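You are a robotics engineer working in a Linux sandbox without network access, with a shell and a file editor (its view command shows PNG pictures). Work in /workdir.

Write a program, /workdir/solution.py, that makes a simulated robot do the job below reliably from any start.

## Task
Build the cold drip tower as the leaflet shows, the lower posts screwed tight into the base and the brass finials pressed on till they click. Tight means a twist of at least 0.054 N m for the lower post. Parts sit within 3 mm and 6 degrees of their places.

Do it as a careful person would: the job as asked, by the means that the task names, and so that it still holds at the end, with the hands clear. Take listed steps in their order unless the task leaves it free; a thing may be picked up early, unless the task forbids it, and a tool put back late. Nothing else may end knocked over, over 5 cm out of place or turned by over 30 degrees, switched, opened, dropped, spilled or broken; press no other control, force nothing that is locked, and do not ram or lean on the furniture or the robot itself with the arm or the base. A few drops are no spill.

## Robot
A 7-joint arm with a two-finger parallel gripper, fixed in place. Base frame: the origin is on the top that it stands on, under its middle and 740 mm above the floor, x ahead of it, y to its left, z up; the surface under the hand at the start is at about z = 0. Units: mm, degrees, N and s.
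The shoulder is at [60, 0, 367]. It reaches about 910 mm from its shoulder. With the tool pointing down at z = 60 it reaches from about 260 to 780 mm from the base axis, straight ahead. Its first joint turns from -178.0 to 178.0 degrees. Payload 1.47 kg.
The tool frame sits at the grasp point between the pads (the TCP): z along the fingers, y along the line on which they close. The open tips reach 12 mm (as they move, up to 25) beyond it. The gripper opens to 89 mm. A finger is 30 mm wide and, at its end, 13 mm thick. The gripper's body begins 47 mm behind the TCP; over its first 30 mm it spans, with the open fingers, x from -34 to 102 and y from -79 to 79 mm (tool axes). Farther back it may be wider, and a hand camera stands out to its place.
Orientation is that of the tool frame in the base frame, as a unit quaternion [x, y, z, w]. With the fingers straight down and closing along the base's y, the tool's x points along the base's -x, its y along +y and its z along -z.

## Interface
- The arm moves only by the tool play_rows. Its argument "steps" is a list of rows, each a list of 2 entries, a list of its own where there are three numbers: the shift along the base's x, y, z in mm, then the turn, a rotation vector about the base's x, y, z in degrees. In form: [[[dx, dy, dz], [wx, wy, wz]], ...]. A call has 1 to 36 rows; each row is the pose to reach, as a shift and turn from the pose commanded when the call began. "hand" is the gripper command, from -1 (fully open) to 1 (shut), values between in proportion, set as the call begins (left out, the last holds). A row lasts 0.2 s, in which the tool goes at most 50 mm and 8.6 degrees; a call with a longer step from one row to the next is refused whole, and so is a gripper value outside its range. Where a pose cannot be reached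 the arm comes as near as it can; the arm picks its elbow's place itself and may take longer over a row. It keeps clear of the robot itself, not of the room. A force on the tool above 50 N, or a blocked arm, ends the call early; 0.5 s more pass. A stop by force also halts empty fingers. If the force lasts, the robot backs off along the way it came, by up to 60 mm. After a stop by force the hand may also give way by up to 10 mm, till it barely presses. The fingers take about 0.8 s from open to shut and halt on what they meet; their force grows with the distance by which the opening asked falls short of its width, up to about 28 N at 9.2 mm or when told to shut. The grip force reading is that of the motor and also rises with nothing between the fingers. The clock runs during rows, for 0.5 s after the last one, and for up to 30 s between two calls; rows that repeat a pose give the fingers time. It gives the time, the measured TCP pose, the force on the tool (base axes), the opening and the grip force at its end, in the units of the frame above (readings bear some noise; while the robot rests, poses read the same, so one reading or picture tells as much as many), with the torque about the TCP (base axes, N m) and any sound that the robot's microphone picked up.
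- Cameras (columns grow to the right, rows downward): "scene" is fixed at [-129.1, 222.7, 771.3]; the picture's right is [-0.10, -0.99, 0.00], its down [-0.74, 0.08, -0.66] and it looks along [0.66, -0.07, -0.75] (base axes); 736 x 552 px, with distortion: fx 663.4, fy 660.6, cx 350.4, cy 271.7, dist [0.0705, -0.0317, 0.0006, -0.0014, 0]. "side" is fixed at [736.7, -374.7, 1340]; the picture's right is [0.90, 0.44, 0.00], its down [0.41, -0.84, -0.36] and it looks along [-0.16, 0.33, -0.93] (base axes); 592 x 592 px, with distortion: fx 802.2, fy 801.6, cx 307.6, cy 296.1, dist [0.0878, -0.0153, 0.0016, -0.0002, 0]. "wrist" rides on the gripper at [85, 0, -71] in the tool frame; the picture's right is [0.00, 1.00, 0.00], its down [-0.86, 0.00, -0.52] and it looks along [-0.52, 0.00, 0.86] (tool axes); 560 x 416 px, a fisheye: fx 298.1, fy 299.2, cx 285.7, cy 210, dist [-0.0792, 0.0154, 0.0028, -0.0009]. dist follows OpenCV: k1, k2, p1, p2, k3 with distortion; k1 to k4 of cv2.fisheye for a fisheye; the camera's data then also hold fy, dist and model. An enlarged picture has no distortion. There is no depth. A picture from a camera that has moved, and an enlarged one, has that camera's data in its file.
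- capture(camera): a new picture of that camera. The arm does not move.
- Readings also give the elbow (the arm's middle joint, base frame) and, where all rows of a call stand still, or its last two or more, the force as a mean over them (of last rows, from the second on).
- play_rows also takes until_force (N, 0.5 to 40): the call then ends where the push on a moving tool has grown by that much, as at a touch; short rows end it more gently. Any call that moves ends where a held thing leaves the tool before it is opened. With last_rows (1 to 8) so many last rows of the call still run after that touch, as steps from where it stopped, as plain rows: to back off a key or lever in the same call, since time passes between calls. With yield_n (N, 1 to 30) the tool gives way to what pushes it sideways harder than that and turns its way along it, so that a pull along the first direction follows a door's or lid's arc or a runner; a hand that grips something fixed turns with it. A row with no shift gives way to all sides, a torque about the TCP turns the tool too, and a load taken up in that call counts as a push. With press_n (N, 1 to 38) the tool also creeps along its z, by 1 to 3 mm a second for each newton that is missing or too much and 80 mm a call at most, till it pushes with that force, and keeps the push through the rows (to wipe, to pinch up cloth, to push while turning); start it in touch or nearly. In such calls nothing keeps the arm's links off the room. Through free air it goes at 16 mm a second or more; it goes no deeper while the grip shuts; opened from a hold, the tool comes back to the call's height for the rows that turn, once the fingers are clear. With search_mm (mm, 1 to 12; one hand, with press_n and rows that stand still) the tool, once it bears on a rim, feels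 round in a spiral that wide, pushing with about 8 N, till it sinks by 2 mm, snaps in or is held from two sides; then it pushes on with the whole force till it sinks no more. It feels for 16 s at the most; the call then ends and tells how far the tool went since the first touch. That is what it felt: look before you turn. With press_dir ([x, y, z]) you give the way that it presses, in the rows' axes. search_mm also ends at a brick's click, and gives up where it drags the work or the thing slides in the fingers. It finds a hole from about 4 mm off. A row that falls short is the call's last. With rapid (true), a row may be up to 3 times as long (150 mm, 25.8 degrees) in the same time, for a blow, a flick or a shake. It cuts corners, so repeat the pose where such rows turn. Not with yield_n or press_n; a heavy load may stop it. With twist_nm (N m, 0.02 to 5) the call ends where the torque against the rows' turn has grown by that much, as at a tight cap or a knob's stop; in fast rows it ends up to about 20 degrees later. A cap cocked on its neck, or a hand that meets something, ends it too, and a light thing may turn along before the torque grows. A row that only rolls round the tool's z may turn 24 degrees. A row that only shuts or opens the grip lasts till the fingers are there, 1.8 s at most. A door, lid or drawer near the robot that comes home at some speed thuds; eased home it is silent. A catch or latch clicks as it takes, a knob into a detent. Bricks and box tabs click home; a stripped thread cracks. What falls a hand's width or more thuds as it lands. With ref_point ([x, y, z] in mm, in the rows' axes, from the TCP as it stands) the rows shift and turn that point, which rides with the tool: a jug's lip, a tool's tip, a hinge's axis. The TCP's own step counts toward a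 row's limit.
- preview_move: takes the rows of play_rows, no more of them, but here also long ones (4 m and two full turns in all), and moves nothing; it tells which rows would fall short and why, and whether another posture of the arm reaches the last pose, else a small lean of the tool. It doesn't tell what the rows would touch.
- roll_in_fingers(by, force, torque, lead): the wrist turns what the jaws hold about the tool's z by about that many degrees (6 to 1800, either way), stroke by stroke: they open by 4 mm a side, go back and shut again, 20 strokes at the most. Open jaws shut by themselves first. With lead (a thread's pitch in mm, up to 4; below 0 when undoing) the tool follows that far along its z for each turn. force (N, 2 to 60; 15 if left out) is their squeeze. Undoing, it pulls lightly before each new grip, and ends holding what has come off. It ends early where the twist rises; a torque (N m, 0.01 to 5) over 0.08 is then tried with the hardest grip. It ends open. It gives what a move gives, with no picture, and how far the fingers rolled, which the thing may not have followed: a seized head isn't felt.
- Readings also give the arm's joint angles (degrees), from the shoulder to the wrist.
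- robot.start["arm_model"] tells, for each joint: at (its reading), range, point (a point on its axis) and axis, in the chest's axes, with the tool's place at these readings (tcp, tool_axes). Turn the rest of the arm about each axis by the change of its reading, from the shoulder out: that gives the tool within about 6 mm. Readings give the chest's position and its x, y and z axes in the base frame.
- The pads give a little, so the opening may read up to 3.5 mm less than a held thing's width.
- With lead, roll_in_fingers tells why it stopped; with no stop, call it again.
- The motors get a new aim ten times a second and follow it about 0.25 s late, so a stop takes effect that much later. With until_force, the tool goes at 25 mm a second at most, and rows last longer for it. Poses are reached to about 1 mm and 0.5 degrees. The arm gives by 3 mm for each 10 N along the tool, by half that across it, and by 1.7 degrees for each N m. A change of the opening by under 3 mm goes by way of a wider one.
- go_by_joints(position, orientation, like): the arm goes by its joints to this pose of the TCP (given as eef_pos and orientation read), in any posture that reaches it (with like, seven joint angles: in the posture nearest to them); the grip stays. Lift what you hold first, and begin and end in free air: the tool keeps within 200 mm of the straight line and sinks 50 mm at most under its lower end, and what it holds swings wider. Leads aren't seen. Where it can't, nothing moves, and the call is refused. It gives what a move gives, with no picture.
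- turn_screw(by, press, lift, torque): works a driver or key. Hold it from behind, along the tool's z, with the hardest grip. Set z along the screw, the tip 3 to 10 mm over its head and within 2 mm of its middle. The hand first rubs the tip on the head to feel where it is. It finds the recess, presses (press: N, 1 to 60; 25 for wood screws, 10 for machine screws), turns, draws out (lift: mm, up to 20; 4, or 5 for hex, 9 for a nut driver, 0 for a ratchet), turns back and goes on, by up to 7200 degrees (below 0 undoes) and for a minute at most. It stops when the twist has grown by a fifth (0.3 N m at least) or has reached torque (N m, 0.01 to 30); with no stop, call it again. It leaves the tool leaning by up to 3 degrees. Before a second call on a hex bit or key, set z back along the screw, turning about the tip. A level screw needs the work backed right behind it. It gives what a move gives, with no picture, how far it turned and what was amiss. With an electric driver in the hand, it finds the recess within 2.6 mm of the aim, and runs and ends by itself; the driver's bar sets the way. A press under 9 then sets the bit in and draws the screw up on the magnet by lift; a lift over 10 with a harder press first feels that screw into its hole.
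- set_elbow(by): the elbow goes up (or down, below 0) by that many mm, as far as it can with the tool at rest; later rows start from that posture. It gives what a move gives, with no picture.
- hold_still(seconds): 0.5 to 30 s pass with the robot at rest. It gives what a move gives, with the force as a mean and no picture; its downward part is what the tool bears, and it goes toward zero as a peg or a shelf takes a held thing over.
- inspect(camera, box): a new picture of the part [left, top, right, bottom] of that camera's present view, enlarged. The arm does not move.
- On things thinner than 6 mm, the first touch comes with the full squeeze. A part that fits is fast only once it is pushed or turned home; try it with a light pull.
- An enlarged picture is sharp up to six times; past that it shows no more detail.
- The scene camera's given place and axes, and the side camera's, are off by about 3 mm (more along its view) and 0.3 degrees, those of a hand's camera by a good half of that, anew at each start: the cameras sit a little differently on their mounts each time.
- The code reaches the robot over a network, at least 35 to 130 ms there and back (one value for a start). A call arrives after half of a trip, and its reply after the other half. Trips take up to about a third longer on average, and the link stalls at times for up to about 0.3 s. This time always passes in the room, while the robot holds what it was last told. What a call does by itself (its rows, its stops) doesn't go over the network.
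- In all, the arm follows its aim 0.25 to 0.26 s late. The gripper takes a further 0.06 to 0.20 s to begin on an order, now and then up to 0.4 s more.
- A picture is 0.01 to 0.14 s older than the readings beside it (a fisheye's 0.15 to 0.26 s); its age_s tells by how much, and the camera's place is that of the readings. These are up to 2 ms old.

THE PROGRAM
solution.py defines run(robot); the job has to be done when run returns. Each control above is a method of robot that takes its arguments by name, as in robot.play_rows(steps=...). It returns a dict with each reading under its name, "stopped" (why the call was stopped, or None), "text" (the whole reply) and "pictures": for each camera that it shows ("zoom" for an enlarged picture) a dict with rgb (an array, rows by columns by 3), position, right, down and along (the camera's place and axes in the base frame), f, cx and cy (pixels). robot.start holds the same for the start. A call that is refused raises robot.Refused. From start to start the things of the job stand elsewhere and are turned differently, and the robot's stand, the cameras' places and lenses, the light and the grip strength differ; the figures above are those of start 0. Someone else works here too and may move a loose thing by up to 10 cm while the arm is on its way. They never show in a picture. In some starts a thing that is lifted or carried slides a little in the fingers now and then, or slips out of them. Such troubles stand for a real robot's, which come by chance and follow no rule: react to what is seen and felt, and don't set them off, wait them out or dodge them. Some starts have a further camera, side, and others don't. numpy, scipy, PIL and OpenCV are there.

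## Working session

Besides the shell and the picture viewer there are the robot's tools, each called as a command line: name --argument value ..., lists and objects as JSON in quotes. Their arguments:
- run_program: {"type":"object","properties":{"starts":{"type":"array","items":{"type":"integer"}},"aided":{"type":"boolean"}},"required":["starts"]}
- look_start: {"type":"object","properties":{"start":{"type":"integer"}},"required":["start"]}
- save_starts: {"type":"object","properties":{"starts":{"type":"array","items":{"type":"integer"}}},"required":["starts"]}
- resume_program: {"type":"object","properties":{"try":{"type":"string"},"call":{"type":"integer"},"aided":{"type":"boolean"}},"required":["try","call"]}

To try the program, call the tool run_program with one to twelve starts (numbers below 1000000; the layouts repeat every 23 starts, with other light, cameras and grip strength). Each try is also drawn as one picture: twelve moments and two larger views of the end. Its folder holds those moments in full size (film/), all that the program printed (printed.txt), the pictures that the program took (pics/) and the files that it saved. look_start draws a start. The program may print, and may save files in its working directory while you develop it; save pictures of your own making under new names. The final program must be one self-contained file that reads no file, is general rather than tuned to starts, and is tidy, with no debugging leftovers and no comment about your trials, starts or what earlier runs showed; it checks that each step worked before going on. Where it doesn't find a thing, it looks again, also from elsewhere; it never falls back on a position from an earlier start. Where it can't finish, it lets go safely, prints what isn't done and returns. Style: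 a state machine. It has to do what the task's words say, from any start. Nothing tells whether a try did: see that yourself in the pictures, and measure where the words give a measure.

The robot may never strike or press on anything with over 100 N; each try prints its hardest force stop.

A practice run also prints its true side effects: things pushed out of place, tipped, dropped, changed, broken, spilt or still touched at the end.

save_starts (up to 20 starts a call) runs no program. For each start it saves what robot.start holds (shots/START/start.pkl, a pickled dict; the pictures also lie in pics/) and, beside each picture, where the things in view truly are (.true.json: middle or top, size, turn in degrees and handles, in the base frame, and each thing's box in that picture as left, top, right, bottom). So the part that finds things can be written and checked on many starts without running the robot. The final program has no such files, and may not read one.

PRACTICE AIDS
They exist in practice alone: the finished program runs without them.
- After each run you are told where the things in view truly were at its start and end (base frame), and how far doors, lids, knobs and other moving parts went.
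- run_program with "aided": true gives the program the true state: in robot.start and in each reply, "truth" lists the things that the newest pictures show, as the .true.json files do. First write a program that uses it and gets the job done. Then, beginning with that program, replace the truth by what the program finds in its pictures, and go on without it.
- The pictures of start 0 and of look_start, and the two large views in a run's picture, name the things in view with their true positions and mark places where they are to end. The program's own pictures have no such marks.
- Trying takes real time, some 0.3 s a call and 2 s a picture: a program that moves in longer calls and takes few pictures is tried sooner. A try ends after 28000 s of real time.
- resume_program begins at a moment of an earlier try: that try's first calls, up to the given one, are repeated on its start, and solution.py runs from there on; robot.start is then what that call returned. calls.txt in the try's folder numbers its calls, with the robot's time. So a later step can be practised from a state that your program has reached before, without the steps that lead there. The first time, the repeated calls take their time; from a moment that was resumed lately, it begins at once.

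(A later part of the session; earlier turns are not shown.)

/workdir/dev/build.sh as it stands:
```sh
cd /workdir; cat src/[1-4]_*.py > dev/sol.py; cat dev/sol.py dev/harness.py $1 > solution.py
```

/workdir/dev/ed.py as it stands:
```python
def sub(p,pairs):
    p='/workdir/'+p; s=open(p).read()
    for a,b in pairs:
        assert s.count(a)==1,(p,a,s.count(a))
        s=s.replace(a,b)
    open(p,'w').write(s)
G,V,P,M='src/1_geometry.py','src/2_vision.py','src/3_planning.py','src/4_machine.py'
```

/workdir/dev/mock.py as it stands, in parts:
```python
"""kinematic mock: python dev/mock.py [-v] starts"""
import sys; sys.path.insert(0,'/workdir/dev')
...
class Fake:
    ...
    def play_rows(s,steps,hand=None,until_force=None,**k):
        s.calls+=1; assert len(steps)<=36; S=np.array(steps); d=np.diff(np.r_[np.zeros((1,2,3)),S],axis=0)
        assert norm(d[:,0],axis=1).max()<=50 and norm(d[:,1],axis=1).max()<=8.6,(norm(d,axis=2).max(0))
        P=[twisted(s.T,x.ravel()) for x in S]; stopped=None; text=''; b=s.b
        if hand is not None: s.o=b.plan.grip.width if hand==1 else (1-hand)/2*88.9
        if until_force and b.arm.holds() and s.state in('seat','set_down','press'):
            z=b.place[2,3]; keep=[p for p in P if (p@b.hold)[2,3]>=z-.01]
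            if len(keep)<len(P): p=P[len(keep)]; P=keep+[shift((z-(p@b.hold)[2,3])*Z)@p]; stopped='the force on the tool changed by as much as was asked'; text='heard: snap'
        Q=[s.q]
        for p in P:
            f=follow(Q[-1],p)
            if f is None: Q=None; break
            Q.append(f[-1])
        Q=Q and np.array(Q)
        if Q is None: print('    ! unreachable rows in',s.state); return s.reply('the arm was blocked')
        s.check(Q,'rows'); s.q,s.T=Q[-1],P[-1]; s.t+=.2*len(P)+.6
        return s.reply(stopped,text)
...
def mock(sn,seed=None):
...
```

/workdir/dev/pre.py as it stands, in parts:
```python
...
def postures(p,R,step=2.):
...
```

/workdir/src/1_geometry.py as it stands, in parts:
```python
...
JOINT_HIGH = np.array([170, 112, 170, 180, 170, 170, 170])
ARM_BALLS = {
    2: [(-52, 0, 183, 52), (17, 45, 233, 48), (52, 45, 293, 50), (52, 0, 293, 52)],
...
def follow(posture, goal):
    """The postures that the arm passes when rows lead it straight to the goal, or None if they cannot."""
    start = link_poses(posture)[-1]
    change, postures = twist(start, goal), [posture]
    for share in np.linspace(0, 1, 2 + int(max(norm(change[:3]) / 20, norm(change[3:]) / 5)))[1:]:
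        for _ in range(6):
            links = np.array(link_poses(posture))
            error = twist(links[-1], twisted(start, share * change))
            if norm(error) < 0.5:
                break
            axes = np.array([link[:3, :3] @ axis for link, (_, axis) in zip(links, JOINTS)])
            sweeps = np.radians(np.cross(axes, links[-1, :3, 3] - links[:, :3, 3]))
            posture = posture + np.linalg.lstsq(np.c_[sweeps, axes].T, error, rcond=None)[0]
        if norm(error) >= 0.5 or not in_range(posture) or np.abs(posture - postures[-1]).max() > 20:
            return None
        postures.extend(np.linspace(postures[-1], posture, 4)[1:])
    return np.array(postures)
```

```bash
cd /workdir; python - <<'E'
import sys; sys.path.insert(0,'dev')
from ed import *
sub(G,[('np.abs(posture - postures[-1]).max() > 20:','np.abs(posture - postures[-1]).max() > JOINT_STEP:'),
('ARM_BALLS = {','JOINT_STEP = 13  # the most that a joint should turn for a short step of the tool\nARM_BALLS = {')])
sub('dev/mock.py',[("            f=follow(Q[-1],p)\n","            js=sol.JOINT_STEP; sol.JOINT_STEP=30; f=follow(Q[-1],p); sol.JOINT_STEP=js\n")])
E
sh dev/build.sh; export OMP_NUM_THREADS=1; (timeout 400 python dev/mock.py -s 2 > tmp/o1 2>&1 &); timeout 400 python dev/mock.py -s 0 2>&1 | cut -c1-400; sleep 25; cut -c1-400 tmp/o1
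```

```text
The tower is built.
0 cara L0 c0.4; lowe L0 c0.2; lowe L0 c0.3; lowe L0 c0.6; wide L0 c0.7; grou L0 c0.4; filt L0 c4.0; spre L0 c2.1; uppe L0 c0.2; uppe L0 c0.6; uppe L0 c0.4; narr L-45 c4.8; fini L0 c1.7; fini L0 c2.0; fini L0 c2.9; valv L0 c2.4; wate L0 c0.7; lid L30 c4.9;  | placed 18 sim 788 calls 259 pics 76 cpu 152
```

run_program --starts '[48,50,52,33]' --aided true

```text
start 48: the program ran to its end; ended at 1245 s after 512 calls; force stops 0; side effects: none; picture: runs/027_start48/film.png
truly, at the start (base frame, mm): upper post middle [575.0, 193.0, 62.0], turned 0.0 degrees; upper post middle [625.0, 193.0, 62.0], turned 0.0 degrees; upper post middle [675.0, 193.0, 62.0], turned 0.0 degrees; wide holed shelf middle [250.0, 11.0, 30.0], turned 0.0 degrees; narrow holed shelf middle [830.0, 11.0, 30.0], turned 0.0 degrees; small glass carafe middle [398.0, -64.0, 46.0], turned 30.0 degrees; grounds glass middle [397.0, 117.0, 43.0], turned -44.0 degrees; ceramic filter middle [205.0, 231.0, 34.0], turned 102.0 degrees; drip spreader middle [343.0, 224.0, 23.0], turned -59.0 degrees; brass drip valve middle [495.0, 310.0, 23.0], turned -170.0 degrees; water glass middle [679.0, -68.0, 55.0], turned 74.0 degrees; walnut tower lid middle [747.0, 183.0, 27.0], turned -26.0 degrees; lower post middle [405.0, 193.0, 76.0], turned 0.0 degrees; brass finial middle [441.0, 33.0, 24.0], turned 87.0 degrees; lower post middle [455.0, 193.0, 76.0], turned 0.0 degrees; brass finial middle [702.0, 59.0, 24.0], turned -45.0 degrees
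truly, at the end (base frame, mm): upper post middle [539.0, 79.0, 178.0], turned 0.0 degrees; upper post middle [490.0, -9.0, 178.0], turned -15.0 degrees; upper post middle [590.0, -8.0, 178.0], turned 0.0 degrees; wide holed shelf middle [539.0, 21.0, 124.0], turned 0.0 degrees; narrow holed shelf middle [539.0, 20.0, 212.0], turned 120.0 degrees; small glass carafe middle [539.0, 21.0, 57.0], turned 30.0 degrees; grounds glass middle [540.0, 22.0, 130.0], turned -88.0 degrees; ceramic filter middle [539.0, 21.0, 130.0], turned 40.0 degrees; drip spreader middle [540.0, 21.0, 166.0], turned -119.0 degrees; brass drip valve middle [539.0, 20.0, 209.0], turned -8.0 degrees; water glass middle [539.0, 20.0, 261.0], turned 89.0 degrees; walnut tower lid middle [539.0, 20.0, 312.0], turned -26.0 degrees; lower post middle [590.0, -8.0, 83.0], turned -59.0 degrees; brass finial middle [590.0, -8.0, 229.0], turned -137.0 degrees; lower post middle [490.0, -9.0, 83.0], turned 4.0 degrees; brass finial middle [539.0, 79.0, 229.0], turned -15.0 degrees
The tower is built.
sim 1245 real 1904 cpu 272

start 50: the program ran to its end; ended at 1266 s after 538 calls; force stops 0; side effects: none; picture: runs/027_start50/film.png
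truly, at the start (base frame, mm): upper post middle [575.0, 193.0, 62.0], turned 0.0 degrees; upper post middle [625.0, 193.0, 62.0], turned 0.0 degrees; upper post middle [675.0, 193.0, 62.0], turned 0.0 degrees; wide holed shelf middle [250.0, 11.0, 30.0], turned 0.0 degrees; narrow holed shelf middle [830.0, 11.0, 30.0], turned 0.0 degrees; small glass carafe middle [393.0, -53.0, 46.0], turned 121.0 degrees; grounds glass middle [299.0, 301.0, 27.0], turned -5.0 degrees; ceramic filter middle [416.0, 242.0, 34.0], turned 159.0 degrees; drip spreader middle [209.0, 228.0, 23.0], turned -54.0 degrees; brass drip valve middle [624.0, 280.0, 14.0], turned -33.0 degrees; water glass middle [681.0, 129.0, 55.0], turned -22.0 degrees; walnut tower lid middle [822.0, 201.0, 27.0], turned -119.0 degrees; lower post middle [405.0, 193.0, 76.0], turned 0.0 degrees; brass finial middle [395.0, 25.0, 24.0], turned 120.0 degrees; lower post middle [455.0, 193.0, 76.0], turned 0.0 degrees; brass finial middle [479.0, -91.0, 12.0], turned 83.0 degrees
truly, at the end (base frame, mm): upper post middle [539.0, 79.0, 178.0], turned 0.0 degrees; upper post middle [489.0, -9.0, 178.0], turned -15.0 degrees; upper post middle [589.0, -8.0, 178.0], turned -45.0 degrees; wide holed shelf middle [539.0, 21.0, 124.0], turned 0.0 degrees; narrow holed shelf middle [540.0, 20.0, 212.0], turned 120.0 degrees; small glass carafe middle [539.0, 20.0, 57.0], turned 136.0 degrees; grounds glass middle [539.0, 21.0, 130.0], turned 9.0 degrees; ceramic filter middle [539.0, 22.0, 130.0], turned 101.0 degrees; drip spreader middle [539.0, 22.0, 166.0], turned -109.0 degrees; brass drip valve middle [540.0, 21.0, 209.0], turned -38.0 degrees; water glass middle [540.0, 21.0, 261.0], turned -23.0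 degrees; walnut tower lid middle [540.0, 21.0, 312.0], turned -120.0 degrees; lower post middle [590.0, -8.0, 83.0], turned -57.0 degrees; brass finial middle [489.0, -9.0, 229.0], turned 53.0 degrees; lower post middle [489.0, -8.0, 83.0], turned 17.0 degrees; brass finial middle [539.0, 79.0, 229.0], turned 138.0 degrees
Setback in lift: the part left the fingers
Setback in carry: the part left the fingers
Setback in approach: the finial is not where it was seen
Setback in lift: the part left the fingers
Setback in search: the held thing left the tool; the commanded pose is now the measured one
The tower is built.
sim 1266 real 1893 cpu 300

start 52: the program ran to its end; ended at 1140 s after 476 calls; force stops 0; side effects: none; picture: runs/027_start52/film.png
truly, at the start (base frame, mm): upper post middle [543.0, -270.0, 62.0], turned -45.0 degrees; upper post middle [578.0, -305.0, 62.0], turned -45.0 degrees; upper post middle [614.0, -341.0, 62.0], turned -45.0 degrees; wide holed shelf middle [185.0, -169.0, 30.0], turned -45.0 degrees; narrow holed shelf middle [595.0, -579.0, 30.0], turned -45.0 degrees; small glass carafe middle [232.0, -290.0, 46.0], turned -152.0 degrees; grounds glass middle [346.0, -131.0, 44.0], turned 135.0 degrees; ceramic filter middle [452.0, -84.0, 28.0], turned 152.0 degrees; drip spreader middle [255.0, 40.0, 20.0], turned 165.0 degrees; brass drip valve middle [467.0, -527.0, 35.0], turned -13.0 degrees; water glass middle [631.0, -257.0, 43.0], turned -100.0 degrees; walnut tower lid middle [735.0, -457.0, 27.0], turned 102.0 degrees; lower post middle [423.0, -150.0, 76.0], turned -45.0 degrees; brass finial middle [387.0, -62.0, 24.0], turned 57.0 degrees; lower post middle [458.0, -185.0, 76.0], turned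 -45.0 degrees; brass finial middle [385.0, -518.0, 12.0], turned 119.0 degrees
truly, at the end (base frame, mm): upper post middle [438.0, -327.0, 178.0], turned -44.0 degrees; upper post middle [341.0, -352.0, 178.0], turned -59.0 degrees; upper post middle [412.0, -424.0, 178.0], turned -30.0 degrees; wide holed shelf middle [397.0, -368.0, 124.0], turned -45.0 degrees; narrow holed shelf middle [396.0, -368.0, 212.0], turned 75.0 degrees; small glass carafe middle [397.0, -368.0, 57.0], turned -122.0 degrees; grounds glass middle [398.0, -368.0, 130.0], turned 105.0 degrees; ceramic filter middle [399.0, -368.0, 130.0], turned 143.0 degrees; drip spreader middle [398.0, -369.0, 166.0], turned 104.0 degrees; brass drip valve middle [396.0, -368.0, 209.0], turned 17.0 degrees; water glass middle [397.0, -368.0, 261.0], turned -130.0 degrees; walnut tower lid middle [397.0, -368.0, 312.0], turned 103.0 degrees; lower post middle [412.0, -424.0, 83.0], turned -89.0 degrees; brass finial middle [438.0, -327.0, 229.0], turned 12.0 degrees; lower post middle [438.0, -327.0, 83.0], turned -44.0 degrees; brass finial middle [341.0, -352.0, 229.0], turned 164.0 degrees
Setback in approach: the filter is not where it was seen
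Setback in review: there is no clear way
Setback in search: there is no clear way
Setback in search: there is no clear way
Setback in search: there is no clear way
Setback in search: there is no clear way
Setback in search: there is no clear way
Not done: 
sim 1140 real 1791 cpu 312

start 33: the program ran to its end; ended at 1242 s after 506 calls; force stops 0; side effects: none; picture: runs/027_start33/film.png
truly, at the start (base frame, mm): upper post middle [575.0, 193.0, 62.0], turned 0.0 degrees; upper post middle [625.0, 193.0, 62.0], turned 0.0 degrees; upper post middle [675.0, 193.0, 62.0], turned 0.0 degrees; wide holed shelf middle [250.0, 11.0, 30.0], turned 0.0 degrees; narrow holed shelf middle [830.0, 11.0, 30.0], turned 0.0 degrees; small glass carafe middle [413.0, -48.0, 46.0], turned -179.0 degrees; grounds glass middle [273.0, 134.0, 44.0], turned 68.0 degrees; ceramic filter middle [315.0, 224.0, 34.0], turned -53.0 degrees; drip spreader middle [195.0, 241.0, 23.0], turned 100.0 degrees; brass drip valve middle [525.0, 267.0, 14.0], turned -7.0 degrees; water glass middle [828.0, 202.0, 55.0], turned 170.0 degrees; walnut tower lid middle [630.0, 263.0, 21.0], turned -164.0 degrees; lower post middle [405.0, 193.0, 76.0], turned 0.0 degrees; brass finial middle [655.0, -101.0, 12.0], turned 8.0 degrees; lower post middle [455.0, 193.0, 76.0], turned 0.0 degrees; brass finial middle [832.0, 134.0, 24.0], turned -58.0 degrees
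truly, at the end (base frame, mm): upper post middle [541.0, 79.0, 178.0], turned 0.0 degrees; upper post middle [489.0, -8.0, 178.0], turned -15.0 degrees; upper post middle [590.0, -9.0, 178.0], turned -45.0 degrees; wide holed shelf middle [541.0, 20.0, 124.0], turned 0.0 degrees; narrow holed shelf middle [541.0, 20.0, 212.0], turned 119.0 degrees; small glass carafe middle [541.0, 20.0, 57.0], turned -179.0 degrees; grounds glass middle [541.0, 19.0, 130.0], turned 68.0 degrees; ceramic filter middle [541.0, 20.0, 130.0], turned -66.0 degrees; drip spreader middle [541.0, 19.0, 166.0], turned 40.0 degrees; brass drip valve middle [541.0, 21.0, 209.0], turned 9.0 degrees; water glass middle [541.0, 20.0, 261.0], turned 163.0 degrees; walnut tower lid middle [542.0, 20.0, 312.0], turned -179.0 degrees; lower post middle [590.0, -9.0, 83.0], turned 0.0 degrees; brass finial middle [489.0, -8.0, 229.0], turned -37.0 degrees; lower post middle [490.0, -8.0, 83.0], turned 17.0 degrees; brass finial middle [590.0, -10.0, 229.0], turned -30.0 degrees
Setback in approach: the finial is not where it was seen
Setback in approach: the finial is not where it was seen
The tower is built.
sim 1241 real 1935 cpu 309
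```

```bash
cd /workdir; cut -c1-400 tmp/o1
```

```text
    ! hand gap -1.4 in grasp rows
    ! hand gap -1.4 in lift rows
    ~ swing with load valve [ 62.  -2. -29. 141. 120. -55. -52.] [ -2.  -2.  17. 131.  29.  43.  45.] [414. -23. 310.] [503. 180. 286.]
The tower is built.
2 cara L0 c0.5; lowe L0 c0.2; lowe L0 c0.3; lowe L0 c0.5; wide L0 c0.8; grou L0 c0.5; filt L0 c4.0; spre L0 c2.0; uppe L0 c0.2; uppe L0 c0.5; uppe L0 c0.6; narr L-45 c4.9; fini L0 c2.5; fini L15 c3.8; fini L-15 c4.2; ASIDE valv L-150 c9.9; valv L-30 c5.7; wate L0 c0.7; lid L15 c2.1;  | placed 18 sim 844 calls 282 pics 82 cpu 219
```

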